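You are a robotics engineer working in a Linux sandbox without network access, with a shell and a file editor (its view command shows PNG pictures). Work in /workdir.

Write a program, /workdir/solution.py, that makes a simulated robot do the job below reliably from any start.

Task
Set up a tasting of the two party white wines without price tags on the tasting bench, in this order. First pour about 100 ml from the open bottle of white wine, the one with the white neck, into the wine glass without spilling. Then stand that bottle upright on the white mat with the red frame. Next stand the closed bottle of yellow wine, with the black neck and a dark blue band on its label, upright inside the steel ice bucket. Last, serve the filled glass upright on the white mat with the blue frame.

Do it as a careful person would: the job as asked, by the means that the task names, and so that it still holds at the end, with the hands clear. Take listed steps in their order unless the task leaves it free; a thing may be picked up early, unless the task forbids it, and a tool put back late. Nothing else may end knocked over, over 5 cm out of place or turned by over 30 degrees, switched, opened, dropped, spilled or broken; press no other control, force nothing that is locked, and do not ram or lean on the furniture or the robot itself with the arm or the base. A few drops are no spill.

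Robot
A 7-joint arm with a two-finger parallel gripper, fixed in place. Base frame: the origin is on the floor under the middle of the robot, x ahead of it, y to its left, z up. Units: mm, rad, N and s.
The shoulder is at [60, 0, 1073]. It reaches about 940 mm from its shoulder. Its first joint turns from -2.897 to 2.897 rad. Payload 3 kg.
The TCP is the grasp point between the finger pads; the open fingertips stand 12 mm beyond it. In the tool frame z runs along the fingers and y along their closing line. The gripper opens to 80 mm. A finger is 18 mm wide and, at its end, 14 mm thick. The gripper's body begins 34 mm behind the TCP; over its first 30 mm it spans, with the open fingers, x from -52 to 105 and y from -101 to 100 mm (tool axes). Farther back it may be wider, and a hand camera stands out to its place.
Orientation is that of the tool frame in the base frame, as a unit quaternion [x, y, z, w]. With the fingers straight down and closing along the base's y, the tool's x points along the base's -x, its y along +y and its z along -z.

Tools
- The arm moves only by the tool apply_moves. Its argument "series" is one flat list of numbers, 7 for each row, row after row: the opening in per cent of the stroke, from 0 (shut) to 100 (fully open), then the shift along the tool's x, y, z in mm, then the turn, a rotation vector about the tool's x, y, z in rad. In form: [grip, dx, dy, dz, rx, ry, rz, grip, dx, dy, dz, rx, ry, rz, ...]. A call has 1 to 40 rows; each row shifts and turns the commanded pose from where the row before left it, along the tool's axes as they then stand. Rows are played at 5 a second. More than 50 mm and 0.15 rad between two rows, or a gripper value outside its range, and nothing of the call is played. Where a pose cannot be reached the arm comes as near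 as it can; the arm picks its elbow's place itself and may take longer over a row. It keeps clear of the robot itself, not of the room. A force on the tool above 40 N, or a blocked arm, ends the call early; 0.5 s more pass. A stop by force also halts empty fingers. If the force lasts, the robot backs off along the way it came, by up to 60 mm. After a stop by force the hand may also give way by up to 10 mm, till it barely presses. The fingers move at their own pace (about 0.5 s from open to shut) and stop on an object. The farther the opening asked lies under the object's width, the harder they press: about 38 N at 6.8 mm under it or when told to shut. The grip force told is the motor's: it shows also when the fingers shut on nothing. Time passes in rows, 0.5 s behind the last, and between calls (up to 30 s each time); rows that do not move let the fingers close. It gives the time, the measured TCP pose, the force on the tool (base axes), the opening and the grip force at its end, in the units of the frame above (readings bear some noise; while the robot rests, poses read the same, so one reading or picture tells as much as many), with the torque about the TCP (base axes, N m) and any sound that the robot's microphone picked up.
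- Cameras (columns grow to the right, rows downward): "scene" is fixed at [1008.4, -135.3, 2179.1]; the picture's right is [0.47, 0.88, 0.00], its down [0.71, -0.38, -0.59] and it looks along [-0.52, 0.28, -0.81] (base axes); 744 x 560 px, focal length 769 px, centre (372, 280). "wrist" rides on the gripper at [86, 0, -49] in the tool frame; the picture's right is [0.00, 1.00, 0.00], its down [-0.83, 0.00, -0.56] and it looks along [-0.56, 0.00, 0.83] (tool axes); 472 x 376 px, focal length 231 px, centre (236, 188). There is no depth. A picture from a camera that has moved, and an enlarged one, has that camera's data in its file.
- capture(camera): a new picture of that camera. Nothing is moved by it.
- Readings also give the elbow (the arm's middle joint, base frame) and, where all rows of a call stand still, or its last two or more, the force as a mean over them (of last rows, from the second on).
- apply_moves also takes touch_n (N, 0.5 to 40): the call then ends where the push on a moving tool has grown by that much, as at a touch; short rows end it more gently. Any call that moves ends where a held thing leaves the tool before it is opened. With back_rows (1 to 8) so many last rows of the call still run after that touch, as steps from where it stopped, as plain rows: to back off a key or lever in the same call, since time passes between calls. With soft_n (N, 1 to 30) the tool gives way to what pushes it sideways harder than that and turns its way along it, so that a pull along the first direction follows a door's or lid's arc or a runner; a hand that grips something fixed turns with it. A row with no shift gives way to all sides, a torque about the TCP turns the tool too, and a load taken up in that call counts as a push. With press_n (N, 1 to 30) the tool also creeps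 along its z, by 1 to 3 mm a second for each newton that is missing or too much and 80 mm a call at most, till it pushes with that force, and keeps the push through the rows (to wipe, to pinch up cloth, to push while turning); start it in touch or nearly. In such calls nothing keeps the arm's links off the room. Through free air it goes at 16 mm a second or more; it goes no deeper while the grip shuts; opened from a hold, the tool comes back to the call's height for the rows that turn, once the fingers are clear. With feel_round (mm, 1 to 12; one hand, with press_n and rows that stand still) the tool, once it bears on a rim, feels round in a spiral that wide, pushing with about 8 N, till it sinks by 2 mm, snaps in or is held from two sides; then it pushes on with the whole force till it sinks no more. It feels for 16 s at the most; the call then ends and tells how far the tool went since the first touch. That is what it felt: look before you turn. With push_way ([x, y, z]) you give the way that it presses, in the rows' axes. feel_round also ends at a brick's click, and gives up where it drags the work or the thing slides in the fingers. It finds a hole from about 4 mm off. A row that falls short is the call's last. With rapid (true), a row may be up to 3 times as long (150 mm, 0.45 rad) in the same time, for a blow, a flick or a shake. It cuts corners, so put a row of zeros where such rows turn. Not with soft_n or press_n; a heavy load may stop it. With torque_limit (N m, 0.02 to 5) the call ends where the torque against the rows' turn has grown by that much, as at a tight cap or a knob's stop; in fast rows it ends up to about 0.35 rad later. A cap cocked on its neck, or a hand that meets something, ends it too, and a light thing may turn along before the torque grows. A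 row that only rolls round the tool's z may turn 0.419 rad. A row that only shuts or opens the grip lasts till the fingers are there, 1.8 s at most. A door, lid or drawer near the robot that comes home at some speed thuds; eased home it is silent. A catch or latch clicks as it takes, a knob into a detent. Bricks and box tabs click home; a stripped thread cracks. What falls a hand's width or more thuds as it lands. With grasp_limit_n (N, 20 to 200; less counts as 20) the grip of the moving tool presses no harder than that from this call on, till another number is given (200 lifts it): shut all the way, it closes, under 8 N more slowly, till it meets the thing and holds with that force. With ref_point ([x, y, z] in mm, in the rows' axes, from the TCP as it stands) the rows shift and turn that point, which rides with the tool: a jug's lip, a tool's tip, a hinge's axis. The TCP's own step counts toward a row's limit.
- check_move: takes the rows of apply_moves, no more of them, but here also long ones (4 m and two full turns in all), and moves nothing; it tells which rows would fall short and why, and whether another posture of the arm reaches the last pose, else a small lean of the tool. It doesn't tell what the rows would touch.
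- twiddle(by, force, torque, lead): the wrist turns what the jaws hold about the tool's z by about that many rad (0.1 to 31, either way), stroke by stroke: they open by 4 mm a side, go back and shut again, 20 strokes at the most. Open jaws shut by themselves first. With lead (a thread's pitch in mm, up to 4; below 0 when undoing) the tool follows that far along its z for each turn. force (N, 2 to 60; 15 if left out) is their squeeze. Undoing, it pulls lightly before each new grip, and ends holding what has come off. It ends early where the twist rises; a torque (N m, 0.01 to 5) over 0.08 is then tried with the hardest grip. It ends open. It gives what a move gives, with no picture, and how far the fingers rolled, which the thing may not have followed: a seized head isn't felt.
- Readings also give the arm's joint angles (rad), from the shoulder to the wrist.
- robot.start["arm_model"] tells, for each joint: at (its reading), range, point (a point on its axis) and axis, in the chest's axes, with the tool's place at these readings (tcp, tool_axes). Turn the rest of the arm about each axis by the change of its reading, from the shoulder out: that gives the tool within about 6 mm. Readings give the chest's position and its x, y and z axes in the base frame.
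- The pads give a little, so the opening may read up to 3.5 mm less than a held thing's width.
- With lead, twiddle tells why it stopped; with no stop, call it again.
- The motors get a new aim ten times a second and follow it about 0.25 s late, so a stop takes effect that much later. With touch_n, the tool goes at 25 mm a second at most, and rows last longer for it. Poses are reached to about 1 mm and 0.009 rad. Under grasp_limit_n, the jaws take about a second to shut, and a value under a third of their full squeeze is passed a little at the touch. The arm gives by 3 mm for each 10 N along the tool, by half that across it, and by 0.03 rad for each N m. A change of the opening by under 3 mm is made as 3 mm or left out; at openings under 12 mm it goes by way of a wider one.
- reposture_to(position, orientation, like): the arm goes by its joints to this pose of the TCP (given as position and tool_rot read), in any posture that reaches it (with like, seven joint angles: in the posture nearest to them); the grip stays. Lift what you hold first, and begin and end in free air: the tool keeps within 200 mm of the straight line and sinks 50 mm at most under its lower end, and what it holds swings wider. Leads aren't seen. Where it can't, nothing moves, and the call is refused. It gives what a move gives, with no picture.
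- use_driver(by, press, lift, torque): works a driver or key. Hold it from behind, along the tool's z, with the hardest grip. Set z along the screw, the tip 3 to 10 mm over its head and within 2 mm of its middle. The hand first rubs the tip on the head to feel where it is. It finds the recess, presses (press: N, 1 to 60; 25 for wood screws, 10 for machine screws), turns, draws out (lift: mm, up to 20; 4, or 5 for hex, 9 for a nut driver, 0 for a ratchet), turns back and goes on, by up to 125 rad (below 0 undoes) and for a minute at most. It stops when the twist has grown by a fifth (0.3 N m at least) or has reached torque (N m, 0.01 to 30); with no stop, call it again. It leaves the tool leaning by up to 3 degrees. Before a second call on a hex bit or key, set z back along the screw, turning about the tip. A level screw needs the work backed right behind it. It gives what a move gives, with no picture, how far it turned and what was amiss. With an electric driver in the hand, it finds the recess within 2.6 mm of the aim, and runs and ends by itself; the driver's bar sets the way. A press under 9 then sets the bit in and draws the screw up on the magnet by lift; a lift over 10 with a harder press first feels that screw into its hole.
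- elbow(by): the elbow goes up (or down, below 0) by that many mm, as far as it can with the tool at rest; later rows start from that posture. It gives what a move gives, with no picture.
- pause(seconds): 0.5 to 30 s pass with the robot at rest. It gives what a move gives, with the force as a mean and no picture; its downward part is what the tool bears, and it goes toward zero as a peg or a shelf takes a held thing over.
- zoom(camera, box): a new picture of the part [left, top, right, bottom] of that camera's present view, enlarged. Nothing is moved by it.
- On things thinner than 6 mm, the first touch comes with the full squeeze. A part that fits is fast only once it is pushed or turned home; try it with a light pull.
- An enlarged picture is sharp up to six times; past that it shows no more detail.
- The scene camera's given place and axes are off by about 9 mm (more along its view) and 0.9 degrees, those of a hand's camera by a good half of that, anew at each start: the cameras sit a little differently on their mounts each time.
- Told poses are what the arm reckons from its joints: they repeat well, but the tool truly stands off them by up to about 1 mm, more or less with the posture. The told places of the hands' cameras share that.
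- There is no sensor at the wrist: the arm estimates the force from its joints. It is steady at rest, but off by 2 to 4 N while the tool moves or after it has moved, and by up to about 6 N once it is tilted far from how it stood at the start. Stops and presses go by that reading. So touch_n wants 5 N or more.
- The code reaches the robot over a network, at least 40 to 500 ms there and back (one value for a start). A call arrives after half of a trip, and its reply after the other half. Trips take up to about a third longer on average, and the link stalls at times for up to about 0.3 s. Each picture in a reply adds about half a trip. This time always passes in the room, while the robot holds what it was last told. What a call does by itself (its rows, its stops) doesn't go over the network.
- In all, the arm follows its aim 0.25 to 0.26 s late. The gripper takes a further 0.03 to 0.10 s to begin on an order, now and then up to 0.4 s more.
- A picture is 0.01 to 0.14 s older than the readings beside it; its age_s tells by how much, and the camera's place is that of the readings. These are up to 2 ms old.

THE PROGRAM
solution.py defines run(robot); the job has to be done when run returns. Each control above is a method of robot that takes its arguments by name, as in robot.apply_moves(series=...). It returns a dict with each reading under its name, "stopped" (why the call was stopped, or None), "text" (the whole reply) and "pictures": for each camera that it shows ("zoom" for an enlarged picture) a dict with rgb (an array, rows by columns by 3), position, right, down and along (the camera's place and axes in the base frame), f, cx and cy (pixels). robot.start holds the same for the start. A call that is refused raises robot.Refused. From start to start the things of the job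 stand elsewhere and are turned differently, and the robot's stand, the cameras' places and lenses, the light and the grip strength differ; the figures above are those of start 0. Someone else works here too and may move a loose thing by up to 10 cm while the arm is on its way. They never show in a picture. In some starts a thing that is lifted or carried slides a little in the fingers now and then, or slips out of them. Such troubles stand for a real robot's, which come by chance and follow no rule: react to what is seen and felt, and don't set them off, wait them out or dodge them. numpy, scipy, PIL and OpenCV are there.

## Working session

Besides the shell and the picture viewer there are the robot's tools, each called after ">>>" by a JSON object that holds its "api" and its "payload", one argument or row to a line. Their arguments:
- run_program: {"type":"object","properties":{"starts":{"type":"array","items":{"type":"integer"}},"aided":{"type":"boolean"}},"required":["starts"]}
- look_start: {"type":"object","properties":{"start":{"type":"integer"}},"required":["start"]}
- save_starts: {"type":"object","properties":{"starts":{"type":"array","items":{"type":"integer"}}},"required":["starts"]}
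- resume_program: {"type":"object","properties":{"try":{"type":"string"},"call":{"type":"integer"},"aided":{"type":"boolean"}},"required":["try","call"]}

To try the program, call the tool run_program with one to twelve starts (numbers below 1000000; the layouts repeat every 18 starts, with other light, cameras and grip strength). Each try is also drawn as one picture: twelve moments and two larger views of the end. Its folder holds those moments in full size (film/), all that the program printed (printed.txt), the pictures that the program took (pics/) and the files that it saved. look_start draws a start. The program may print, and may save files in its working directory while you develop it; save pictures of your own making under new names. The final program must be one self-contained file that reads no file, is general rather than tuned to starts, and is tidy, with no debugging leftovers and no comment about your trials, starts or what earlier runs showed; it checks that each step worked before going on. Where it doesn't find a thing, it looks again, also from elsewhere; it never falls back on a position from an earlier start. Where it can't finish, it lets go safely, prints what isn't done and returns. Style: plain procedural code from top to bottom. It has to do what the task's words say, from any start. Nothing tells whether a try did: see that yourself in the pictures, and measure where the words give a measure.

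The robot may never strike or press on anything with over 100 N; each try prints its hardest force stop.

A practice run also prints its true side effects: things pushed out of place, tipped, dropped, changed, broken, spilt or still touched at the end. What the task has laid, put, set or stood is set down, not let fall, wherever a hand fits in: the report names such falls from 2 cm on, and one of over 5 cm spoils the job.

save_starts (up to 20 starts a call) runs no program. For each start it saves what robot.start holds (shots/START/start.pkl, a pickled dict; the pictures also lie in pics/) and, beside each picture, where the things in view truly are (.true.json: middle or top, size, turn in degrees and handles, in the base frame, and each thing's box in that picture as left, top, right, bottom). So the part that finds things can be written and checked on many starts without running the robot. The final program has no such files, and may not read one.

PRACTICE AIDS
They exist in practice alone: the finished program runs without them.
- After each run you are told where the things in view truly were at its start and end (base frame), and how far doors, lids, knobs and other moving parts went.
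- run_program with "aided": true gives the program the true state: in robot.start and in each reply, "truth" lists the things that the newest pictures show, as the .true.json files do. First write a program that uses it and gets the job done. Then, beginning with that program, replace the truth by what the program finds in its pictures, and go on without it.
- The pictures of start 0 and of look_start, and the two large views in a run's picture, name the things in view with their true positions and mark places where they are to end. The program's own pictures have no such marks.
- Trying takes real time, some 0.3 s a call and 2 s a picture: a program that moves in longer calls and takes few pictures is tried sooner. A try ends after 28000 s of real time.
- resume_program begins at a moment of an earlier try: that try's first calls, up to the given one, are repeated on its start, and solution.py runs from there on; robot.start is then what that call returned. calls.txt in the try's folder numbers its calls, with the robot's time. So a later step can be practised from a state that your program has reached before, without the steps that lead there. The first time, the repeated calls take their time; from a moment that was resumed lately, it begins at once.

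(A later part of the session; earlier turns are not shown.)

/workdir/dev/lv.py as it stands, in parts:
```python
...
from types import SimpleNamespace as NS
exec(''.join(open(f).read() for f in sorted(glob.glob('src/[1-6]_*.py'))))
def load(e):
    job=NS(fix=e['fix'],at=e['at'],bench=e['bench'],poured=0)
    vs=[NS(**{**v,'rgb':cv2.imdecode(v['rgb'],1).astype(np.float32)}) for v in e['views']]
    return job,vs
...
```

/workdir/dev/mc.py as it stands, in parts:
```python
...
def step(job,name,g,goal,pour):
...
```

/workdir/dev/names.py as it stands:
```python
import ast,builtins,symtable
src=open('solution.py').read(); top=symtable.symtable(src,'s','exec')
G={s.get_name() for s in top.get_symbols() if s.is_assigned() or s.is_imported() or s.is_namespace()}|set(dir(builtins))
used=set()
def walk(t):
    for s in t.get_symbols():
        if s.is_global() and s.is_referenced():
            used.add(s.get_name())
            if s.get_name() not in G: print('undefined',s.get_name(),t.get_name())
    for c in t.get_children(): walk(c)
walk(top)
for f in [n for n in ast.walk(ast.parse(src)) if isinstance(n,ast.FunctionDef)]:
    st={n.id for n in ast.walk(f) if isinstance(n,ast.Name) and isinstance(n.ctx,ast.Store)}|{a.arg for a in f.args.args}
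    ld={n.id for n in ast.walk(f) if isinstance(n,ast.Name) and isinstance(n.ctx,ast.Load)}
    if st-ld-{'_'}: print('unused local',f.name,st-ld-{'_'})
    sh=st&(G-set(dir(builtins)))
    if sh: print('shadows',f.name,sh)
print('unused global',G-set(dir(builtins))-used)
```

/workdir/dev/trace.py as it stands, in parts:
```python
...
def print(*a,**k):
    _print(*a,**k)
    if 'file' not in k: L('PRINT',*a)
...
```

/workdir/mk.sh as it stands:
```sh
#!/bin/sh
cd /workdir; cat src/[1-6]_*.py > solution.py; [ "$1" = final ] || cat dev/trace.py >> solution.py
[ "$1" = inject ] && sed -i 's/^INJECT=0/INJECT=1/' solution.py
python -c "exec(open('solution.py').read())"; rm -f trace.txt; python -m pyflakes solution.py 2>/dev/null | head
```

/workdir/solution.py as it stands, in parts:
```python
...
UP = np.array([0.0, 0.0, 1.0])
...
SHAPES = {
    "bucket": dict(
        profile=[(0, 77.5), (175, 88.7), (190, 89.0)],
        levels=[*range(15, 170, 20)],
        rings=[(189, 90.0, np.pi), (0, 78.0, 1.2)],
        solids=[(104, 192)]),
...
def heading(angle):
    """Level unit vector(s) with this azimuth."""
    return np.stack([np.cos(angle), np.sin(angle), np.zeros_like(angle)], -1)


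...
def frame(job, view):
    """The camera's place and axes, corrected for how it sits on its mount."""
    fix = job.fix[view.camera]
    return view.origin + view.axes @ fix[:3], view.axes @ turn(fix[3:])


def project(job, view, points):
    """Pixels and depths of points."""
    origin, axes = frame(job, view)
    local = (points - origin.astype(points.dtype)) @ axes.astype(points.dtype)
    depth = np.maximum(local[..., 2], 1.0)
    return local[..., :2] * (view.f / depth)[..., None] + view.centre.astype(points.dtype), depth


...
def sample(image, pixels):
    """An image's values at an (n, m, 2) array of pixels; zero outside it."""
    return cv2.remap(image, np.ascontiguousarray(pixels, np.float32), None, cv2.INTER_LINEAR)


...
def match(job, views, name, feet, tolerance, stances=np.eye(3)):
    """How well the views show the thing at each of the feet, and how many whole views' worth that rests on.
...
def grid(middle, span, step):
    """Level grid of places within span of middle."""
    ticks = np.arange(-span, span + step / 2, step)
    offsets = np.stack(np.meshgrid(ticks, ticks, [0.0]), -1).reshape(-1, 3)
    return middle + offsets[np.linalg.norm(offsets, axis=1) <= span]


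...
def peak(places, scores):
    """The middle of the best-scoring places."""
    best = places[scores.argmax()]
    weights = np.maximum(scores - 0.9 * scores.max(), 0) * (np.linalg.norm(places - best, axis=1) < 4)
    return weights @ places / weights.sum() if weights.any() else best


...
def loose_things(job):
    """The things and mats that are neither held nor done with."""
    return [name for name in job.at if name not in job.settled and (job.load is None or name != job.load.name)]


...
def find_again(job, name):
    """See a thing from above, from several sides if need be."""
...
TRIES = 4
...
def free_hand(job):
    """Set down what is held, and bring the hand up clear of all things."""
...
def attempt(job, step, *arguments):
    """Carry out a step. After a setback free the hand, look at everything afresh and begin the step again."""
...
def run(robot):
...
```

```bash
cd /workdir && sed -n 850,1240p solution.py
```

```text
        lowest = (middles[..., 2] - radii)[:, parts == "hand"].min(1)
        places += np.maximum(job.bench + 400 - lowest, 0)[:, None] * UP
        try:
            reply = job.robot.reposture_to(position=places[-1].tolist(), like=stage.tolist(),
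                                           orientation=Rotation.from_matrix(axes[-1]).as_quat().tolist())
        except job.robot.Refused:
            reply = send(job, places, axes)
        if note(job, reply)["stopped"] or np.linalg.norm(reply["position"] - places[-1]) > 20:
            raise Trouble("the arm could not change its posture")
    job.pose = pose.copy()


def overlook(job, point, slant=0.0):
    """Hold the wrist camera high over the bench, looking at point from the robot's side turned by slant."""
    psi = polar(point)[1] + slant
    out = point[:2] - SHOULDER - 170 * heading(psi)[:2]
    out *= np.clip(np.linalg.norm(out), 330, 470) / np.linalg.norm(out)
    pose = poses(np.append(SHOULDER + out, job.bench + 460), psi + np.pi, np.pi / 2)
    bearing = polar(pose)[1]
    seed = np.array([[bearing, -0.2, 0, 1.7, 0, 1.7, (bearing - psi + np.pi) % (2 * np.pi) - np.pi]])
    reposture(job, pose, solve(job.arm, seed, pose[None, :3], attitude(pose[None, 3:]), 20)[0][0])


# ---------------------------------------------------------------- the survey

def on_bench(job, azimuth, distance):
    """The point at the bench's height that lies this way from the shoulder."""
    return np.append(SHOULDER, job.bench) + distance * heading(azimuth)


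def sight_mats(job, whole, guesses):
    """Close looks at the mats from a view's camera, where they are guessed to be or else seem to be in it."""
    sightings = []
    for name in MATS:
        guess = guesses[name] if name in guesses else find_mat(job, [whole], name, on_bench(job, 0.4, 370), 750)[1]
        for view in close_ups(job, name, guess, 45, [whole.camera]):
            score, foot, yaw = find_mat(job, [view], name, guess, 60)
            if score > GOOD_MAT:
                sightings.append((view, name, foot, yaw))
                guesses.setdefault(name, foot)
    return sightings


def survey(job):
    """Calibrate the cameras on the mats' frames, then find the things."""
    job.at, guesses = {}, {}
    views = [capture(job, "wrist"), capture(job, "scene")]
    sightings = sight_mats(job, views[1], guesses)
    for k, slant in enumerate((-1.1, 0.0, 1.1, 0.5, -0.5, 1.4, -1.4)):
        overlook(job, np.mean(list(guesses.values()), 0) if guesses else on_bench(job, 0.6 + slant, 550), slant)
        views.append(capture(job, "wrist"))
        sightings += sight_mats(job, views[-1], guesses)
        counts = [sum(name == seen and view.camera == "wrist" for view, seen, *_ in sightings) for name in MATS]
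        if k >= 2 and min(counts) >= 2:
            break
    if min(counts) == 0:
        raise Trouble("a mat was not found")
    sightings += sight_mats(job, capture(job, "scene"), guesses)
    if calibrate(job, sightings) > 1.0:
        raise Trouble("the cameras disagree about the mats")
    middle = (job.at["red mat"] + job.at["blue mat"]) / 2
    for name in SHAPES:
        found = search(job, views, name, middle, 700)
        for swing in (-0.5, 0.5, 0.0, -0.9):
            if not found:
                overlook(job, on_bench(job, polar(middle)[1] + swing, 620))
                views += [capture(job, "wrist"), capture(job, "scene")]
                found = search(job, views, name, middle, 700)
        if not found:
            raise Trouble(f"the {name} was not found")
    feet = [job.at[name] for name in SHAPES if name != "bucket"]
    job.spots = [(one + other) / 2 for k, one in enumerate(feet) for other in feet[k:]]


def find_again(job, name):
    """See a thing from above, from several sides if need be."""
    for slant in (0.0, -1.0, 1.0):
        overlook(job, job.at[name], slant)
        if recheck(job, name):
            return
    if not search(job, [capture(job, "wrist"), capture(job, "scene")], name, job.at[name], 400):
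        raise Trouble(f"the {name} is not to be seen standing")


# ---------------------------------------------------------------- picking and placing

def withdraw(job):
    """Open the fingers, draw them back from what stands between them, and rise."""
    if job.load is not None:
        grasp, job.load = job.load.grasp, None
        set_fingers(job, grasp.opening, 4)
        move(job, leaving(job, job.pose, grasp), pace=14)
    nearest = min(np.linalg.norm(job.at[name][:2] - job.pose[:2]) for name in SHAPES if name != "bucket")
    move(job, backed(job.pose, np.clip(STAND_OFF + 10 - nearest, 0, STAND_OFF)), pace=14)
    move(job, *way_up(job, job.pose))


def pick(job, load, plan, goal):
    """Take a thing by the planned route. False if things turn out to stand otherwise than planned."""
    perch, above, before, hold = plan.route
    reposture(job, perch, plan.entry)
    job.opening = load.grasp.opening
    move(job, above)
    if changed(job, goal):
        move(job, perch)
        return False
    move(job, before)
    if changed(job, goal):
        move(job, above, perch)
        return False
    hold = poses(job.at[load.name], hold[3], hold[4], tip=load.foot)
    move(job, backed(hold))
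    move(job, hold, pace=12)
    job.load = load
    set_fingers(job, 0.0)
    if abs(job.reading["width"] - load.grasp.width) > 6:
        withdraw(job)
        raise Trouble(f"the fingers did not close on the {load.name}")
    return True


def touch_down(job, down):
    """Lower the load until the bench bears it: at the pose down, or, as after a slide, twice at the same height."""
    felt = np.inf
    for _ in range(8):
        note(job, job.robot.pause(seconds=0.8))
        heights = np.arange(job.pose[2] - 1.2, down[2] - 16, -1.2)[:40]
        if not len(heights):
            break
        if play(job, [at_height(down, z) for z in heights], touch_n=6)["stopped"]:
            if job.pose[2] < down[2] + 6 or felt - job.pose[2] < 2.5:
                return
            felt = job.pose[2]
    raise Trouble(f"the {job.load.name} met nothing to stand on")


def set_down(job, spot, measured):
    """Stand the load on the spot under it, withdraw and see that it stands.

    Unless its place in the fingers has been measured, the bench is felt for from higher up.
    """
    load = job.load
    down = poses(spot, job.pose[3], upright_pitch(load), tip=load.foot)
    move(job, at_height(down, down[2] + (25 if measured else 65)), pace=15)
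    touch_down(job, at_height(down, spot[2] + load.grasp.height))
    job.at[load.name] = spot
    withdraw(job)
    find_again(job, load.name)


def holds_well(job):
    """Lift the load and look at it. If it has slid far, or to where it is slimmer, stand it back."""
    load, foot, width = job.load, job.load.foot, job.reading["width"]
    move(job, at_height(job.pose, job.pose[2] + CARRY_HEIGHTS[0]), pace=25)
    measured = measure_load(job)
    if np.linalg.norm(load.foot - foot) < load.grasp.spare and width - job.reading["width"] < 1.6:
        return True
    print(f"Setback: the {load.name} slid in the fingers.")
    set_down(job, job.at[load.name], measured)
    return False


def spot_for(job, goal):
    """Where a thing's foot is when it stands at the goal."""
    return job.at[goal] + (BUCKET_FLOOR if goal == "bucket" else MAT_TOP) * UP


def put(job, goal=None, spot=None):
    """Carry the load to its goal, or to a free spot, set it down and withdraw."""
    load = job.load
    for _ in range(6):
        plan = plan_place(job, joints(job), job.pose, load, spot_for(job, goal) if goal else spot, goal)
        if plan.cost >= LIMIT:
            raise Trouble(f"no room to set the {load.name} down")
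        _, lifted, over, down = plan.route
        move(job, lifted, pace=25)
        if changed(job, goal) | slid(job):
            continue
        move(job, over, pace=25)
        if changed(job, goal):
            continue
        measured = measure_load(job)
        spot = spot_for(job, goal) if goal else spot
        move(job, poses(spot + 65 * UP, down[3], upright_pitch(load), tip=load.foot), pace=25)
        if not changed(job, goal):
            break
        move(job, over, pace=25)
    else:
        raise Trouble("things keep moving")
    measured |= measure_load(job)
    set_down(job, spot_for(job, goal) if goal else spot, measured)


def free_spots(job, name):
    """Places on the bench where a thing may stand for a while."""
    return [spot for spot in job.spots
            if all(np.linalg.norm(spot - foot) > (190 if other == "bucket" else 120)
                   for other, foot in job.at.items() if other != name)]


def park(job):
    """Set the load down where it came from or on a free spot, whichever leaves the most room."""
    spots = [job.at[job.load.name], *free_spots(job, job.load.name)]
    put(job, spot=min(spots, key=lambda spot: plan_place(job, joints(job), job.pose, job.load, spot).cost))


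def choose(job, load, goal, pouring):
    """How to take a thing, and the free spot to take it to first if the direct way is too tight, else None."""
    plan = plan_step(job, load, spot_for(job, goal), goal, pouring)
    best, stage = plan.total, None
    for spot in free_spots(job, load.name):
        if best > 2 * TIGHT + 3 * pouring and np.linalg.norm(spot - job.at[load.name]) > 60:
            first = plan_step(job, load, spot)
            if first.total + TIGHT < min(best, LIMIT):
                there = SimpleNamespace(**{**vars(job), "at": {**job.at, load.name: spot}})
                total = first.total + TIGHT + plan_step(there, load, spot_for(job, goal), goal, pouring).total
                if total < best:
                    best, plan, stage = total, first, spot
    if best >= LIMIT:
        raise Trouble(f"no room to handle the {load.name}")
    return plan, stage


def take(job, name, grasp, goal, pouring=False):
    """Get a thing into the hand in such a way that it can go to its goal. The last tries accept a slide."""
    for left in reversed(range(8)):
        load = held(name, grasp)
        plan, stage = choose(job, load, goal, pouring)
        if pick(job, load, plan, goal) and (left < 3 or holds_well(job)):
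            if stage is None:
                return
            put(job, spot=stage)
    raise Trouble(f"the {name} could not be taken")


def bring(job, name, grasp, goal):
    """Stand a thing at its goal and see that it is there."""
    if job.load is None:
        take(job, name, grasp, goal)
    put(job, goal)
    recheck(job, goal)
    if np.linalg.norm(job.at[name][:2] - job.at[goal][:2]) > (35 if goal == "bucket" else 20):
        raise Trouble(f"the {name} did not get to the {goal}")
    job.settled += [name, goal]


# ---------------------------------------------------------------- pouring

SERVING = 100.0
NEWTONS_PER_ML = 0.00973
AFTER_RUN = 1.5                 # seconds that the wine runs on until the bottle is tipped back
# What one more degree of tilt lets out of the bottle at most, from these tilts on.
TILT_DEGREES, TILT_YIELDS = (68, 74, 78, 81, 84), (8, 14, 25, 37, 45)


def watch_flow(job, empty, began):
    """The ml a second that leave the bottle, from its loss of weight while the arm rests.

    The force reading jumps whenever the arm stirs, so only readings with a steady level force count.
    If the glass is seen to be about to hold a serving, the rise of its level tells the flow at once.
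    """
    steady = []
    for _ in range(12):
        reply = note(job, job.robot.pause(seconds=0.5))
        now = np.array([*reply["mean force"], reply["time_s"]])
        steady = [then for then in steady if np.linalg.norm(then[:2] - now[:2]) < 0.09] + [now]
        if len(steady) > 2 and steady[-1][3] - steady[0][3] > 3.0:
            break
        seen = wine_seen(job, wall_colours(job) - empty) if job.poured > SERVING / 2 else None
        if seen is not None:
            flow = (seen - job.poured) / (reply["time_s"] - began)
            if seen + AFTER_RUN * flow > SERVING - 2:
                return flow
    _, _, weights, times = np.array(steady).T
    return np.polyfit(times, weights, 1)[0] / NEWTONS_PER_ML if len(steady) > 2 else 0.0


def dose(job, azimuth, side):
    """From the first tilt, tip the bottle on in steps until the glass holds a serving; then tip it back.

    The level in the glass counts where it shows, else the weight that the bottle has lost.
    """
    empty = wall_colours(job)
    tilt, flow, amount = POUR_TILTS[0], 0.0, 0.0
    while tilt < POUR_TILTS[-1] and job.poured + AFTER_RUN * flow < SERVING - 5:
        began = job.reading["time_s"]
        missing = min(SERVING - job.poured - 4 * flow, 45)
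        if missing > 3:
            tilt += np.radians(min(missing / np.interp(np.degrees(tilt) + 0.5, TILT_DEGREES, TILT_YIELDS), 3))
            play(job, [over_glass(job, job.load, azimuth, side * tilt)])
        trickle, flow = max(amount, 0), watch_flow(job, empty, began)
        amount = flow * (job.reading["time_s"] - began)
        if job.poured or flow > 2.0:
            job.poured += amount if job.poured else amount + trickle
        colours = wall_colours(job)
        job.poured = wine_seen(job, colours - empty) or job.poured
        if not job.poured:
            empty = colours
    job.poured += AFTER_RUN * max(flow, 0)
    play(job, [over_glass(job, job.load, azimuth, side * angle) for angle in tilt - np.radians([4, 8, 12, 15])])
    note(job, job.robot.pause(seconds=1.5))


def pour(job):
    """Bring the held bottle over the glass and pour what is missing of a serving."""
    load = job.load
    for _ in range(6):
        plan = plan_pour(job, joints(job), job.pose, load)
        if plan.cost >= LIMIT:
            raise Trouble("no room to pour")
        _, lifted, over = plan.route
        move(job, lifted, pace=25)
        if changed(job, "glass") | slid(job):
            continue
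        move(job, over, pace=25)
        if changed(job, "glass") | slid(job):
            continue
        move(job, over_glass(job, load, over[3], plan.side * POUR_TILTS[0]), pace=25)
        if not changed(job, "glass"):
            break
        move(job, over, pace=25)
    else:
        raise Trouble("things keep moving")
    measure_load(job)
    move(job, over_glass(job, load, over[3], plan.side * POUR_TILTS[0]), pace=15)
    dose(job, over[3], plan.side)
    move(job, over, pace=25)


def serve_wine(job):
    """Take the open bottle and pour from it; it stays in the hand if it can go on to its mat from there."""
    if job.poured < SERVING - 10:
        take(job, "open bottle", BODY, "red mat", pouring=True)
        pour(job)
        if job.poured < SERVING - 10:
            raise Trouble("too little wine came out")
        if plan_place(job, joints(job), job.pose, job.load, spot_for(job, "red mat"), "red mat").cost > TIGHT:
            park(job)


# ---------------------------------------------------------------- the job

TRIES = 4
STEPS = (
    ("find the things", survey),
    ("pour the wine", serve_wine),
    ("stand the open bottle on the red mat", bring, "open bottle", NECK, "red mat"),
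    ("stand the closed bottle in the bucket", bring, "closed bottle", NECK, "bucket"),
    ("serve the glass on the blue mat", bring, "glass", STEM, "blue mat"),
)


def free_hand(job):
    """Set down what is held, and bring the hand up clear of all things."""
    if job.load is not None and job.reading["width"] > EMPTY:
        height = job.bench + CARRY_HEIGHTS[1] + job.load.grasp.height
        move(job, at_height(job.pose, max(job.pose[2], height)) * [1, 1, 1, 1, 1, 0], pace=25)
        park(job)
    elif job.load is not None:
        job.at[job.load.name] = np.append(job.pose[:2], job.bench)
        withdraw(job)
    elif job.spots and job.reading["position"][2] < job.bench + 390:
        withdraw(job)


def attempt(job, step, *arguments):
    """Carry out a step. After a setback free the hand, look at everything afresh and begin the step again."""
    for left in reversed(range(TRIES)):
        try:
            return step(job, *arguments)
        except (Trouble, job.robot.Refused) as trouble:
            print(f"Setback: {trouble}.")
            free_hand(job)
            if not left:
                raise
        for name in loose_things(job) if job.spots else []:
            find_again(job, name)


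def run(robot):
    job = SimpleNamespace(
        robot=robot, reading=robot.start, arm=arm_model(robot.start), pose=None, opening=80.0, load=None,
        eye=np.array(robot.start["pictures"]["scene"]["position"]), fix={"wrist": np.zeros(6), "scene": np.zeros(6)},
        bench=BENCH_GUESS, at={}, spots=[], settled=[], doubted=[], poured=0.0)
    for done, (_, step, *arguments) in enumerate(STEPS):
        try:
            attempt(job, step, *arguments)
        except (Trouble, robot.Refused) as trouble:
            print(f"Stopped, as {trouble}. Not done: " + "; ".join(what for what, *_ in STEPS[done:]) + ".")
            return
    print(f"Done: about {job.poured:.0f} ml poured, both bottles and the glass in their places.")
```

```bash
cd /workdir && python - <<'E'
import glob,re
f=[p for p in sorted(glob.glob('src/[1-6]_*.py'))]
print(f)
for p in f:
    s=open(p).read()
    print(p, repr(s[:40]), repr(s[-30:]))
p=f[-1]
s=open(p).read()
old=s[s.index('def attempt('):s.index('def run(')]
new='''def attempt(job, step, *arguments):
    """Carry out a step. After a setback free the hand, look at everything afresh and begin the step again."""
    for tried in range(1, TRIES + 1):
        try:
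            if tried > 1:
                free_hand(job)
                for name in loose_things(job) if job.spots else []:
                    find_again(job, name)
            return step(job, *arguments)
        except (Trouble, job.robot.Refused) as trouble:
            print(f"Setback: {trouble}.")
            if tried == TRIES:
                free_hand(job)
                raise


'''
open(p,'w').write(s.replace(old,new))
E
grep -n -B3 '^# -----' solution.py | head -60
```

```text
['src/1_head.py', 'src/2_arm.py', 'src/3_vision.py', 'src/4_look.py', 'src/5_plan.py', 'src/6_job.py']
src/1_head.py '"""Wine tasting: pour 100 ml, then set t' 'gs stand, or didn\'t work."""\n\n'
src/2_arm.py '\n# -------------------------------------' '* (len(radii) - len(parts)))\n\n'
src/3_vision.py '\n# -------------------------------------' 'None, None] * heading(angles)\n'
src/4_look.py '\n# -------------------------------------' 'n - job.poured < 70 else None\n'
src/5_plan.py '\n# -------------------------------------' ': plan.total)\n    return best\n'
src/6_job.py '\n# -------------------------------------' ' the glass in their places.")\n'
52-    """A step can't be done as things stand, or didn't work."""
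53-
54-
55:# ---------------------------------------------------------------- the arm's model
--
173-    return middles, radii, np.array(parts + ["arm"] * (len(radii) - len(parts)))
174-
175-
176:# ---------------------------------------------------------------- pictures
--
238-    return sample(free_depth(job, view, name), pixels) > depth
239-
240-
241:# ---------------------------------------------------------------- mats and calibration
--
313-    return error
314-
315-
316:# ---------------------------------------------------------------- round things
--
401-    radii = np.interp(levels, *np.array(SHAPES["glass"]["profile"]).T) - 1.5
402-    return foot + levels[:, None, None] * UP + radii[:, None, None] * heading(angles)
403-
404:# ---------------------------------------------------------------- looking
--
599-    seen = np.interp(LEVELS[k + 12], GLASS_LEVELS, GLASS_VOLUMES)
600-    return seen if -45 < seen - job.poured < 70 else None
601-
602:# ---------------------------------------------------------------- planning
--
779-            best = min(best, way, key=lambda plan: plan.total)
780-    return best
781-
782:# ---------------------------------------------------------------- moving
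--
870-    reposture(job, pose, solve(job.arm, seed, pose[None, :3], attitude(pose[None, 3:]), 20)[0][0])
871-
872-
873:# ---------------------------------------------------------------- the survey
--
931-        raise Trouble(f"the {name} is not to be seen standing")
932-
933-
934:# ---------------------------------------------------------------- picking and placing
--
1093-    job.settled += [name, goal]
1094-
1095-
1096:# ---------------------------------------------------------------- pouring
--
1187-            park(job)
1188-
1189-
1190:# ---------------------------------------------------------------- the job
```

```bash
cd /workdir && for f in src/3_vision.py src/4_look.py src/5_plan.py; do echo >> $f; done && ./mk.sh final && python dev/names.py | grep -v shadows; awk 'length>120' solution.py | wc -l; grep -n -i -E "trace|truth|debug|open\(|pickle|start [0-9]" solution.py; md5sum solution.py; cp solution.py dev/final_v1.py
```

```text
unused global {'run'}
0
f3a2ca07593b9ba0e43133b8de369bde  solution.py
```

>>> {"api": "run_program", "payload": {
  "starts": [112,113,114,115,116,117,118,119,120,121,122,123]
}}

```text
start 112: the program ran to its end; ended at 430 s after 302 calls; force stops 0; side effects: none; picture: runs/026_start112/film.png
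truly, at the start (base frame, mm): white wine bottle middle [142.0, 448.0, 1076.0], turned 47.0 degrees; wine glass middle [398.0, 375.0, 1032.0], turned 24.0 degrees; beer mat middle [193.0, 547.0, 931.0], turned -81.0 degrees; white wine bottle middle [399.0, 173.0, 1078.0], turned -30.0 degrees; beer mat middle [219.0, 354.0, 931.0], turned -134.0 degrees; ice bucket handle middle [614.0, 287.0, 1097.0], turned to 93.0 degrees (shut 93.0, open -93.0)
truly, at the end (base frame, mm): white wine bottle middle [192.0, 547.0, 1078.0], turned 66.0 degrees; wine glass middle [217.0, 354.0, 1034.0], turned 9.0 degrees; beer mat middle [193.0, 547.0, 931.0], turned -81.0 degrees; white wine bottle middle [564.0, 243.0, 1082.0], turned -8.0 degrees; beer mat middle [219.0, 354.0, 931.0], turned -134.0 degrees
truly, parts that move: ice bucket handle turns from 93 (shut) to -93 (open) degrees: 93 at the start, 93 to 93 on the way, 93 at the end; kitchen scale tare button slides from 0 (shut) to 2 (open) mm: -0 at the start, -0 to -0 on the way, -0 at the end
Setback: the open bottle slid in the fingers.
Done: about 107 ml poured, both bottles and the glass in their places.

start 113: the program ran to its end; ended at 292 s after 291 calls; force stops 0; side effects: none; picture: runs/026_start113/film.png
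truly, at the start (base frame, mm): white wine bottle middle [227.0, 592.0, 1076.0], turned -12.0 degrees; wine glass middle [383.0, 553.0, 1032.0], turned -136.0 degrees; beer mat middle [403.0, 711.0, 931.0], turned 125.0 degrees; white wine bottle middle [538.0, 197.0, 1078.0], turned -134.0 degrees; beer mat middle [443.0, 443.0, 931.0], turned -5.0 degrees
truly, at the end (base frame, mm): white wine bottle middle [401.0, 711.0, 1078.0], turned -39.0 degrees; wine glass middle [442.0, 441.0, 1034.0], turned -162.0 degrees; beer mat middle [403.0, 711.0, 931.0], turned 125.0 degrees; white wine bottle middle [643.0, 392.0, 1082.0], turned -100.0 degrees; beer mat middle [443.0, 443.0, 931.0], turned -5.0 degrees
truly, parts that move: ice bucket handle turns from 93 (shut) to -93 (open) degrees: 93 at the start, 93 to 93 on the way, 93 at the end
Done: about 99 ml poured, both bottles and the glass in their places.

start 114: the program ran to its end; ended at 374 s after 351 calls; force stops 0; side effects: none; picture: runs/026_start114/film.png
truly, at the start (base frame, mm): white wine bottle middle [180.0, 520.0, 1076.0], turned -53.0 degrees; wine glass middle [334.0, 404.0, 1032.0], turned -117.0 degrees; beer mat middle [257.0, 689.0, 931.0], turned -43.0 degrees; white wine bottle middle [500.0, 228.0, 1078.0], turned -124.0 degrees; beer mat middle [414.0, 470.0, 931.0], turned -137.0 degrees
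truly, at the end (base frame, mm): white wine bottle middle [258.0, 690.0, 1078.0], turned -14.0 degrees; wine glass middle [416.0, 471.0, 1034.0], turned -99.0 degrees; beer mat middle [257.0, 689.0, 931.0], turned -43.0 degrees; white wine bottle middle [648.0, 398.0, 1082.0], turned -94.0 degrees; beer mat middle [414.0, 470.0, 931.0], turned -137.0 degrees
truly, parts that move: ice bucket handle turns from 93 (shut) to -93 (open) degrees: 93 at the start, 93 to 93 on the way, 93 at the end; kitchen scale tare button slides from 0 (shut) to 2 (open) mm: -0 at the start, -0 to -0 on the way, -0 at the end
Setback: the closed bottle slipped out of the fingers.
Done: about 96 ml poured, both bottles and the glass in their places.

start 115: the program ran to its end; ended at 298 s after 283 calls; force stops 0; side effects: none; picture: runs/026_start115/film.png
truly, at the start (base frame, mm): white wine bottle middle [73.0, 573.0, 1076.0], turned 7.0 degrees; wine glass middle [425.0, 435.0, 1032.0], turned 47.0 degrees; beer mat middle [214.0, 643.0, 931.0], turned 18.0 degrees; white wine bottle middle [397.0, 167.0, 1078.0], turned 141.0 degrees; ice bucket top [532.0, 330.0, 934.0], turned 135.0 degrees; beer mat middle [315.0, 390.0, 931.0], turned -63.0 degrees
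truly, at the end (base frame, mm): white wine bottle middle [214.0, 643.0, 1078.0], turned 2.0 degrees; wine glass middle [316.0, 389.0, 1034.0], turned 32.0 degrees; beer mat middle [214.0, 643.0, 931.0], turned 18.0 degrees; white wine bottle middle [537.0, 333.0, 1082.0], turned -144.0 degrees; beer mat middle [315.0, 390.0, 931.0], turned -64.0 degrees
truly, parts that move: ice bucket handle turns from 93 (shut) to -93 (open) degrees: 93 at the start, 93 to 93 on the way, 93 at the end; kitchen scale tare button slides from 0 (shut) to 2 (open) mm: -0 at the start, -0 to -0 on the way, -0 at the end
Done: about 99 ml poured, both bottles and the glass in their places.

start 116: the program ran to its end; ended at 663 s after 435 calls; force stops 0; side effects: none; picture: runs/026_start116/film.png
truly, at the start (base frame, mm): white wine bottle middle [47.0, 518.0, 1076.0], turned 153.0 degrees; wine glass middle [143.0, 595.0, 1032.0], turned 122.0 degrees; beer mat middle [274.0, 682.0, 931.0], turned -87.0 degrees; white wine bottle middle [308.0, 233.0, 1078.0], turned 131.0 degrees; beer mat middle [199.0, 375.0, 931.0], turned -48.0 degrees; ice bucket handle middle [547.0, 406.0, 1097.0], turned to 93.0 degrees (shut 93.0, open -93.0)
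truly, at the end (base frame, mm): white wine bottle middle [274.0, 685.0, 1078.0], turned 125.0 degrees; wine glass middle [199.0, 375.0, 1034.0], turned 78.0 degrees; beer mat middle [274.0, 682.0, 931.0], turned -87.0 degrees; white wine bottle middle [500.0, 361.0, 1082.0], turned 156.0 degrees; beer mat middle [199.0, 375.0, 931.0], turned -48.0 degrees
truly, parts that move: ice bucket handle turns from 93 (shut) to -93 (open) degrees: 93 at the start, 93 to 93 on the way, 93 at the end; kitchen scale tare button slides from 0 (shut) to 2 (open) mm: -0 at the start, -0 to -0 on the way, -0 at the end
Setback: the open bottle slid in the fingers.
Setback: the closed bottle slipped out of the fingers.
Done: about 109 ml poured, both bottles and the glass in their places.

start 117: the program ran to its end; ended at 291 s after 291 calls; force stops 0; side effects: none; picture: runs/026_start117/film.png
truly, at the start (base frame, mm): white wine bottle middle [216.0, 532.0, 1076.0], turned 96.0 degrees; wine glass middle [329.0, 459.0, 1032.0], turned 145.0 degrees; beer mat middle [409.0, 659.0, 931.0], turned 154.0 degrees; white wine bottle middle [495.0, 197.0, 1078.0], turned -74.0 degrees; beer mat middle [305.0, 327.0, 931.0], turned 131.0 degrees
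truly, at the end (base frame, mm): white wine bottle middle [409.0, 663.0, 1078.0], turned 77.0 degrees; wine glass middle [307.0, 329.0, 1034.0], turned 116.0 degrees; beer mat middle [409.0, 659.0, 931.0], turned 154.0 degrees; white wine bottle middle [659.0, 340.0, 1082.0], turned -42.0 degrees; beer mat middle [305.0, 327.0, 931.0], turned 131.0 degrees
truly, parts that move: ice bucket handle turns from 93 (shut) to -93 (open) degrees: 93 at the start, 93 to 93 on the way, 93 at the end; kitchen scale tare button slides from 0 (shut) to 2 (open) mm: -0 at the start, -0 to -0 on the way, -0 at the end
Done: about 99 ml poured, both bottles and the glass in their places.

start 118: the program ran to its end; ended at 319 s after 277 calls; force stops 0; side effects: none; picture: runs/026_start118/film.png
truly, at the start (base frame, mm): white wine bottle middle [192.0, 542.0, 1076.0], turned -5.0 degrees; wine glass middle [410.0, 556.0, 1032.0], turned 39.0 degrees; beer mat middle [273.0, 648.0, 931.0], turned -131.0 degrees; white wine bottle middle [602.0, 141.0, 1078.0], turned 88.0 degrees; beer mat middle [391.0, 401.0, 931.0], turned 138.0 degrees
truly, at the end (base frame, mm): white wine bottle middle [265.0, 646.0, 1078.0], turned 11.0 degrees; wine glass middle [391.0, 401.0, 1034.0], turned 59.0 degrees; beer mat middle [273.0, 648.0, 931.0], turned -131.0 degrees; white wine bottle middle [637.0, 398.0, 1082.0], turned 125.0 degrees; beer mat middle [391.0, 401.0, 931.0], turned 137.0 degrees
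truly, parts that move: ice bucket handle turns from 93 (shut) to -93 (open) degrees: 93 at the start, 93 to 93 on the way, 93 at the end; kitchen scale tare button slides from 0 (shut) to 2 (open) mm: -0 at the start, -0 to -0 on the way, -0 at the end
Done: about 100 ml poured, both bottles and the glass in their places.

start 119: the program ran to its end; ended at 395 s after 280 calls; force stops 0; side effects: none; picture: runs/026_start119/film.png
truly, at the start (base frame, mm): white wine bottle middle [604.0, 240.0, 1076.0], turned 114.0 degrees; wine glass middle [508.0, 131.0, 1032.0], turned 169.0 degrees; beer mat middle [705.0, 310.0, 931.0], turned -85.0 degrees; white wine bottle middle [496.0, -295.0, 1078.0], turned -14.0 degrees; beer mat middle [560.0, -49.0, 931.0], turned 75.0 degrees
truly, at the end (base frame, mm): white wine bottle middle [704.0, 313.0, 1078.0], turned 146.0 degrees; wine glass middle [560.0, -48.0, 1034.0], turned 162.0 degrees; beer mat middle [705.0, 310.0, 931.0], turned -85.0 degrees; white wine bottle middle [753.0, -191.0, 1082.0], turned 19.0 degrees; beer mat middle [560.0, -49.0, 931.0], turned 75.0 degrees
truly, parts that move: ice bucket handle turns from 93 (shut) to -93 (open) degrees: 93 at the start, 93 to 93 on the way, 93 at the end; kitchen scale tare button slides from 0 (shut) to 2 (open) mm: -0 at the start, -0 to -0 on the way, -0 at the end
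Done: about 102 ml poured, both bottles and the glass in their places.

start 120: the program ran to its end; ended at 329 s after 281 calls; force stops 0; side effects: none; picture: runs/026_start120/film.png
truly, at the start (base frame, mm): white wine bottle middle [124.0, 539.0, 1076.0], turned -63.0 degrees; wine glass middle [223.0, 440.0, 1032.0], turned 14.0 degrees; beer mat middle [254.0, 682.0, 931.0], turned 73.0 degrees; white wine bottle middle [507.0, 103.0, 1078.0], turned -147.0 degrees; ice bucket top [588.0, 378.0, 934.0], turned 48.0 degrees; beer mat middle [293.0, 349.0, 931.0], turned -59.0 degrees
truly, at the end (base frame, mm): white wine bottle middle [252.0, 684.0, 1078.0], turned -49.0 degrees; wine glass middle [293.0, 350.0, 1034.0], turned -6.0 degrees; beer mat middle [254.0, 682.0, 931.0], turned 73.0 degrees; white wine bottle middle [589.0, 377.0, 1082.0], turned -103.0 degrees; beer mat middle [293.0, 349.0, 931.0], turned -59.0 degrees
truly, parts that move: ice bucket handle turns from 93 (shut) to -93 (open) degrees: 93 at the start, 93 to 93 on the way, 93 at the end
Done: about 104 ml poured, both bottles and the glass in their places.

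start 121: the program ran to its end; ended at 276 s after 263 calls; force stops 0; side effects: none; picture: runs/026_start121/film.png
truly, at the start (base frame, mm): white wine bottle middle [81.0, 571.0, 1076.0], turned 25.0 degrees; wine glass middle [426.0, 493.0, 1032.0], turned -75.0 degrees; beer mat middle [352.0, 636.0, 931.0], turned 51.0 degrees; white wine bottle middle [607.0, 91.0, 1078.0], turned -8.0 degrees; ice bucket top [573.0, 319.0, 934.0], turned 135.0 degrees; beer mat middle [378.0, 280.0, 931.0], turned -41.0 degrees
truly, at the end (base frame, mm): white wine bottle middle [353.0, 635.0, 1078.0], turned 27.0 degrees; wine glass middle [377.0, 280.0, 1034.0], turned -148.0 degrees; beer mat middle [352.0, 636.0, 931.0], turned 51.0 degrees; white wine bottle middle [576.0, 319.0, 1082.0], turned -5.0 degrees; beer mat middle [378.0, 280.0, 931.0], turned -41.0 degrees
truly, parts that move: ice bucket handle turns from 93 (shut) to -93 (open) degrees: 93 at the start, 93 to 93 on the way, 93 at the end; kitchen scale tare button slides from 0 (shut) to 2 (open) mm: -0 at the start, -0 to -0 on the way, -0 at the end
Done: about 109 ml poured, both bottles and the glass in their places.

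start 122: the program ran to its end; ended at 406 s after 368 calls; force stops 0; side effects: none; picture: runs/026_start122/film.png
truly, at the start (base frame, mm): white wine bottle middle [115.0, 593.0, 1076.0], turned 80.0 degrees; wine glass middle [188.0, 482.0, 1032.0], turned -15.0 degrees; beer mat middle [296.0, 716.0, 931.0], turned -154.0 degrees; white wine bottle middle [563.0, 194.0, 1078.0], turned -97.0 degrees; beer mat middle [401.0, 486.0, 931.0], turned 120.0 degrees
truly, at the end (base frame, mm): white wine bottle middle [298.0, 713.0, 1078.0], turned 49.0 degrees; wine glass middle [401.0, 484.0, 1034.0], turned -4.0 degrees; beer mat middle [296.0, 716.0, 931.0], turned -154.0 degrees; white wine bottle middle [611.0, 428.0, 1082.0], turned -74.0 degrees; beer mat middle [401.0, 486.0, 931.0], turned 120.0 degrees
truly, parts that move: ice bucket handle turns from 93 (shut) to -93 (open) degrees: 93 at the start, 93 to 93 on the way, 93 at the end; kitchen scale tare button slides from 0 (shut) to 2 (open) mm: -0 at the start, -0 to -0 on the way, -0 at the end
Done: about 111 ml poured, both bottles and the glass in their places.

start 123: the program ran to its end; ended at 329 s after 335 calls; force stops 0; side effects: none; picture: runs/026_start123/film.png
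truly, at the start (base frame, mm): white wine bottle middle [154.0, 560.0, 1076.0], turned 0.0 degrees; wine glass middle [252.0, 477.0, 1032.0], turned -3.0 degrees; beer mat middle [308.0, 607.0, 931.0], turned -40.0 degrees; white wine bottle middle [442.0, 179.0, 1078.0], turned -39.0 degrees; ice bucket top [630.0, 390.0, 934.0], turned 45.0 degrees; beer mat middle [320.0, 336.0, 931.0], turned 145.0 degrees; ice bucket handle middle [674.0, 344.0, 1097.0], turned to 93.0 degrees (shut 93.0, open -93.0)
truly, at the end (base frame, mm): white wine bottle middle [308.0, 606.0, 1078.0], turned -23.0 degrees; wine glass middle [321.0, 336.0, 1034.0], turned -30.0 degrees; beer mat middle [308.0, 607.0, 931.0], turned -40.0 degrees; white wine bottle middle [632.0, 390.0, 1082.0], turned 1.0 degrees; beer mat middle [320.0, 336.0, 931.0], turned 145.0 degrees
truly, parts that move: ice bucket handle turns from 93 (shut) to -93 (open) degrees: 93 at the start, 93 to 93 on the way, 93 at the end; kitchen scale tare button slides from 0 (shut) to 2 (open) mm: -0 at the start, -0 to -0 on the way, -0 at the end
Setback: the bucket is not where it was.
Done: about 102 ml poured, both bottles and the glass in their places.
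```

```bash
cd /workdir; cat dev/lv.py; ls runs/026_start114 runs/026_start114/pics | head -20; ls runs/026_start114/pics | wc -l; tail -32 runs/026_start114/calls.txt | cut -c1-200; cat runs/026_start114/printed.txt
```

```text
import sys,pickle,cv2,numpy as np,glob
sys.path.insert(0,'dev'); from vw import *
from types import SimpleNamespace as NS
exec(''.join(open(f).read() for f in sorted(glob.glob('src/[1-6]_*.py'))))
def load(e):
    job=NS(fix=e['fix'],at=e['at'],bench=e['bench'],poured=0)
    vs=[NS(**{**v,'rgb':cv2.imdecode(v['rgb'],1).astype(np.float32)}) for v in e['views']]
    return job,vs
def side(run):
    V=views(run)
    c=[e for e in V if e['name']=='glass' and e['reach']==20 and e['reading']['position'][2]<1010 and e['load'] is None and any(v['camera']=='wrist' for v in e['views'])]
    return c
if __name__=='__main__':
    ims=[]
    for run in sys.argv[1:]:
        e=side(run)[0]; job,vs=load(e); v=vs[-1]
        foot=e['foot']
        for span,step,tol in ((10,2,1.5),(3,.5,.5)):
            feet=grid(foot,span,step); t,s=match(job,[v],'glass',feet,tol); foot=peak(feet,t/np.maximum(s,.5))
        # unwrap: image of plane through the axis facing camera
        o,_=frame(job,v); a=np.arctan2(*(o-foot)[1::-1])
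        h,r=np.array(SHAPES['glass']['profile']).T
        z=np.arange(160,80,-.2); ang=np.linspace(-1.25,1.25,400)
        P=foot+z[:,None,None]*UP+(np.interp(z,h,r)-1.2)[:,None,None]*heading(a+ang)[None]
        im=np.clip(sample(v.rgb,project(job,v,P)[0])*1.5,0,255).astype(np.uint8).copy()
        for k in range(90,160,10):
            y=int((160-k)/.2); cv2.line(im,(0,y),(25,y),(255,255,0)); cv2.line(im,(190,y),(210,y),(255,255,0)); cv2.putText(im,str(k),(28,y+4),0,.4,(255,255,0))
        cv2.putText(im,run,(150,15),0,.5,(0,255,255)); ims.append(im)
    while len(ims)%4 and len(ims)>4: ims.append(im*0)
    cv2.imwrite('pics/a.png',np.vstack([np.hstack(ims[i:i+4]) for i in range(0,len(ims),4)])[...,::-1])
    z=np.arange(88,170,.5)
    for w in (1.0,1.5,2.0):
        V=np.cumsum(np.pi*np.maximum(np.interp(z,h,r)-w,0)**2*.5)/1000; print(w,{k:round(float(np.interp(k,z,V))) for k in (120,125,130,135,140,145)})
runs/026_start114:
calls.txt
film
film.png
pics
printed.txt
solution.py

runs/026_start114/pics:
000_scene.json
000_scene.png
000_wrist.json
000_wrist.png
001_wrist.json
001_wrist.png
002_scene.json
002_scene.png
003_zoom.json
003_zoom.png
004_zoom.json
380
318 330.1 s apply_moves
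319 331.9 s apply_moves
320 334.1 s apply_moves
321 334.3 s zoom
322 338.5 s apply_moves
323 338.6 s zoom
324 338.9 s zoom
325 341.2 s apply_moves
326 341.4 s zoom
327 341.6 s zoom
328 345.9 s apply_moves
329 346.1 s zoom
330 346.3 s zoom
331 346.6 s zoom
332 346.9 s zoom
333 347.2 s zoom
334 349.1 s apply_moves
335 350.5 s pause
336 355.9 s apply_moves
337 357.3 s pause
338 358.7 s apply_moves
339 360.8 s apply_moves
340 361.6 s apply_moves
341 364.3 s apply_moves
342 367.6 s apply_moves
343 369.2 s apply_moves
344 371.1 s reposture_to
345 373.1 s reposture_to
346 373.2 s zoom
347 373.4 s zoom
348 373.8 s zoom
349 374.1 s zoom
Setback: the closed bottle slipped out of the fingers.
Done: about 96 ml poured, both bottles and the glass in their places.
```

View /workdir/runs/026_start114/film.png

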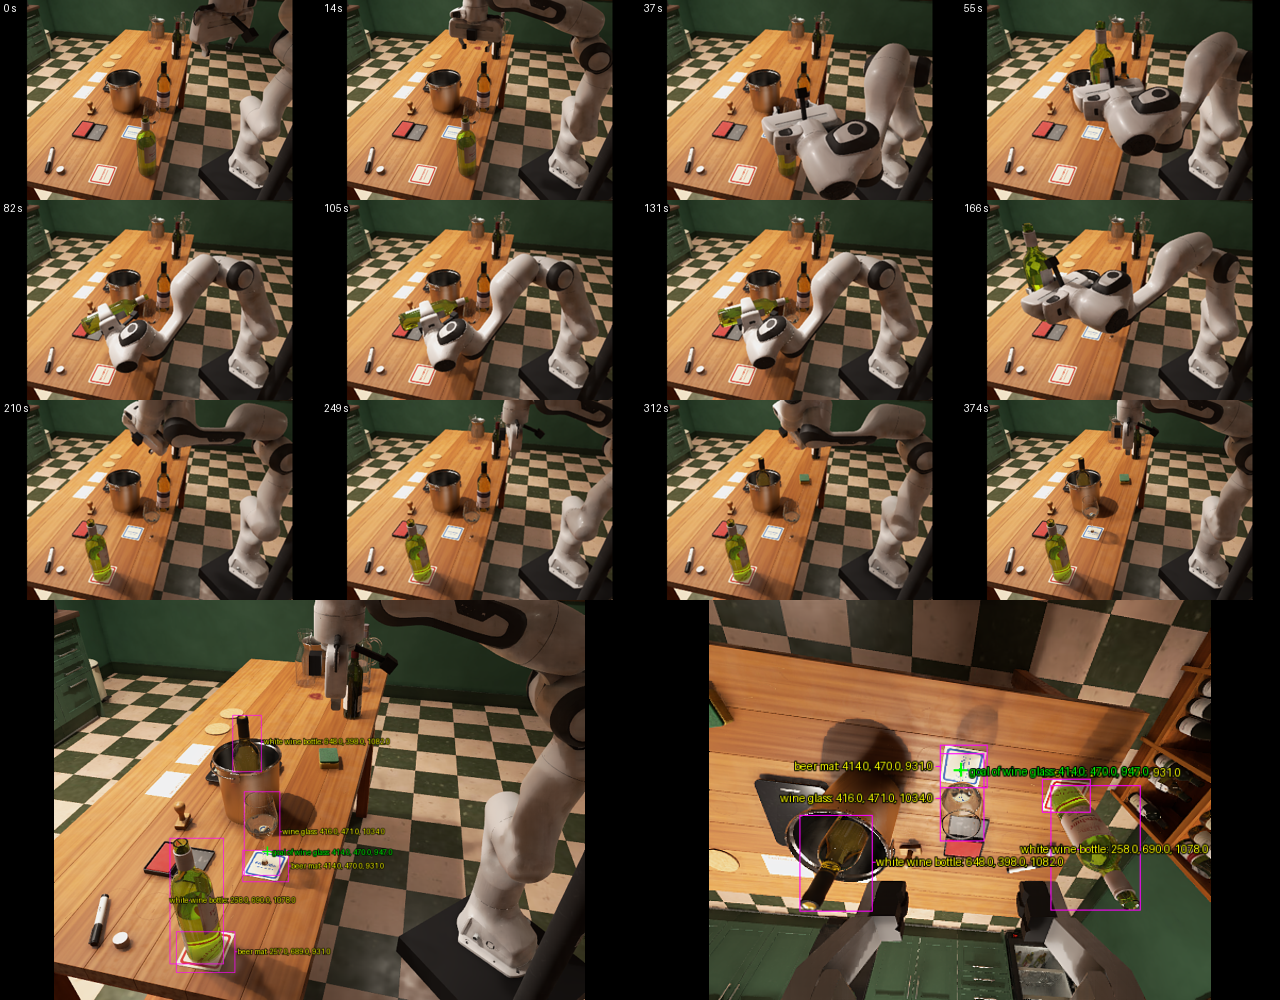

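```bash
cd /workdir && cat runs/026_start114/pics/003_zoom.json | head -c 700; echo; cat > dev/lv2.py <<'E'
"""levels from the pics/ of final-build runs: lv2.py run:x,y ..."""
import sys,json,glob,cv2,numpy as np
from types import SimpleNamespace as NS
exec(open('solution.py').read())
ims=[]
for arg in sys.argv[1:]:
    run,xy=arg.split(':'); foot=np.array([*map(float,xy.split(',')),930.])
    best=None
    for p in sorted(glob.glob(f'runs/{run}/pics/*_zoom.json')):
        j=json.load(open(p)); o=np.array(j['position'])
        if o[2]<1110 and np.linalg.norm(o[:2]-foot[:2])<190 and np.dot(foot-o,j['along'])>50 and best is None and (foot-o)[:2]@np.array(j['along'])[:2]/np.linalg.norm((foot-o)[:2])/np.linalg.norm(j['along'][:2])>.97: best=(p,j)
    p,j=best
    v=NS(camera='wrist',rgb=cv2.imread(p[:-4]+'png')[...,::-1].astype(np.float32),origin=np.array(j['position']),axes=np.column_stack([j['right'],j['down'],j['along']]),f=j['f'],centre=np.array([j['cx'],j['cy']])-.5,balls=np.array([[0,0,0,1.]]),owners=np.array(['robot']))
    job=NS(fix={'wrist':np.zeros(6)},at={},bench=930,poured=0)
    for span,step,tol in ((12,2,1.5),(3,.5,.5)):
        feet=np.vstack([grid(foot+dz*UP,span,step) for dz in np.arange(-span,span+.1,step)])
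        t,s=match(job,[v],'glass',feet,tol); sc=t/np.maximum(s,.5); foot=peak(feet,sc)
    o,_=frame(job,v); a=np.arctan2(*(o-foot)[1::-1])
    h,r=np.array(SHAPES['glass']['profile']).T
    z=np.arange(160,100,-.2); ang=np.linspace(-1.25,1.25,330)
    P=foot+z[:,None,None]*UP+(np.interp(z,h,r)-1.2)[:,None,None]*heading(a+ang)[None]
    im=np.clip(sample(v.rgb,project(job,v,P)[0])*1.5,0,255).astype(np.uint8).copy()
    for k in range(105,160,5):
        y=int((160-k)/.2); cv2.line(im,(0,y),(25,y),(255,255,0)); cv2.line(im,(160,y),(170,y),(255,255,0)); cv2.putText(im,str(k),(28,y+4),0,.4,(255,255,0))
    cv2.putText(im,run,(120,15),0,.5,(0,255,255)); ims.append(im); print(run,p[-13:],foot.round(1),sc.max().round(2))
while len(ims)%4: ims.append(im*0)
cv2.imwrite('pics/a.png',np.vstack([np.hstack(ims[i:i+4]) for i in range(0,len(ims),4)])[...,::-1])
E
python dev/lv2.py 026_start112:398,375 026_start113:383,553 026_start114:334,404 026_start115:425,435 026_start116:143,595 026_start117:329,459 026_start118:410,556 026_start119:508,131 026_start120:223,440 026_start121:426,493 026_start122:188,482 026_start123:252,477
```

```text
{"position": [-341.6, 797.2, 1717.3], "right": [-0.5401, -0.8416, 0.0], "down": [-0.5054, 0.3243, -0.7996], "along": [0.673, -0.4319, -0.6005], "f": 2447.4, "cx": 1018.0, "cy": -552.0, "age_s": 0.074}
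026_start112 307_zoom.json [399.9 373.7 928.4] 0.41
026_start113 289_zoom.json [394.2 560.  919.9] 0.09
026_start114 352_zoom.json [342.4 400.2 921. ] 0.2
026_start115 281_zoom.json [432.6 433.3 923.9] 0.39
026_start116 444_zoom.json [143. 580. 915.] 0.0
026_start117 288_zoom.json [321.8 448.6 927.4] 0.07
026_start118 273_zoom.json [413.1 558.5 930.2] 0.36
026_start119 286_zoom.json [506.4 120.1 924.9] 0.2
026_start120 284_zoom.json [228.3 441.3 926. ] 0.27
026_start121 260_zoom.json [426. 478. 915.] 0.0
026_start122 373_zoom.json [198.4 480.1 921.7] 0.14
026_start123 333_zoom.json [255.7 470.7 940.1] 0.0
```

```bash
cd /workdir && python - <<'E'
s=open('dev/lv2.py').read()
a=s.index("    best=None"); b=s.index("    o,_=frame(job,v)")
s=s[:a]+'''    res=[]; start=foot
    for p in sorted(glob.glob(f'runs/{run}/pics/*_zoom.json')):
        j=json.load(open(p)); o=np.array(j['position']); foot=start
        if not (o[2]<1110 and np.linalg.norm(o[:2]-foot[:2])<190 and (foot-o)[:2]@np.array(j['along'])[:2]/np.linalg.norm((foot-o)[:2])/np.linalg.norm(j['along'][:2])>.97): continue
        v=NS(camera='wrist',rgb=cv2.imread(p[:-4]+'png')[...,::-1].astype(np.float32),origin=np.array(j['position']),axes=np.column_stack([j['right'],j['down'],j['along']]),f=j['f'],centre=np.array([j['cx'],j['cy']])-.5,balls=np.array([[0,0,0,1.]]),owners=np.array(['robot']))
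        job=NS(fix={'wrist':np.zeros(6)},at={},bench=930,poured=0)
        for span,step,tol in ((12,2,1.5),(3,.5,.5)):
            feet=np.vstack([grid(foot+dz*UP,span,step) for dz in np.arange(-span,span+.1,step)])
            t,s=match(job,[v],'glass',feet,tol); sc=t/np.maximum(s,.7); foot=peak(feet,sc)
        res.append((sc.max(),p,v,foot))
    sc,p,v,foot=max(res,key=lambda r:r[0])
'''+s[b:]
open('dev/lv2.py','w').write(s)
E
python dev/lv2.py 026_start112:398,375 026_start113:383,553 026_start114:334,404 026_start115:425,435 026_start116:143,595 026_start117:329,459 026_start118:410,556 026_start119:508,131 026_start120:223,440 026_start121:426,493 026_start122:188,482 026_start123:252,477
```

```text
026_start112 310_zoom.json [399.7 373.8 928.7] 0.38
026_start113 291_zoom.json [380.  561.4 938.5] 0.37
026_start114 354_zoom.json [341.  400.7 922.9] 0.56
026_start115 287_zoom.json [434.1 433.1 922.6] 0.41
026_start116 446_zoom.json [149.9 596.8 931.8] 0.46
026_start117 290_zoom.json [325.8 460.1 936.9] 0.45
026_start118 279_zoom.json [413.2 558.4 930.1] 0.34
026_start119 288_zoom.json [503.4 129.9 922.5] 0.3
026_start120 286_zoom.json [223.9 442.7 929.3] 0.4
026_start121 262_zoom.json [429.5 490.1 937.4] 0.44
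026_start122 375_zoom.json [195.7 480.6 920.4] 0.47
026_start123 335_zoom.json [257.2 481.  924.3] 0.4
```

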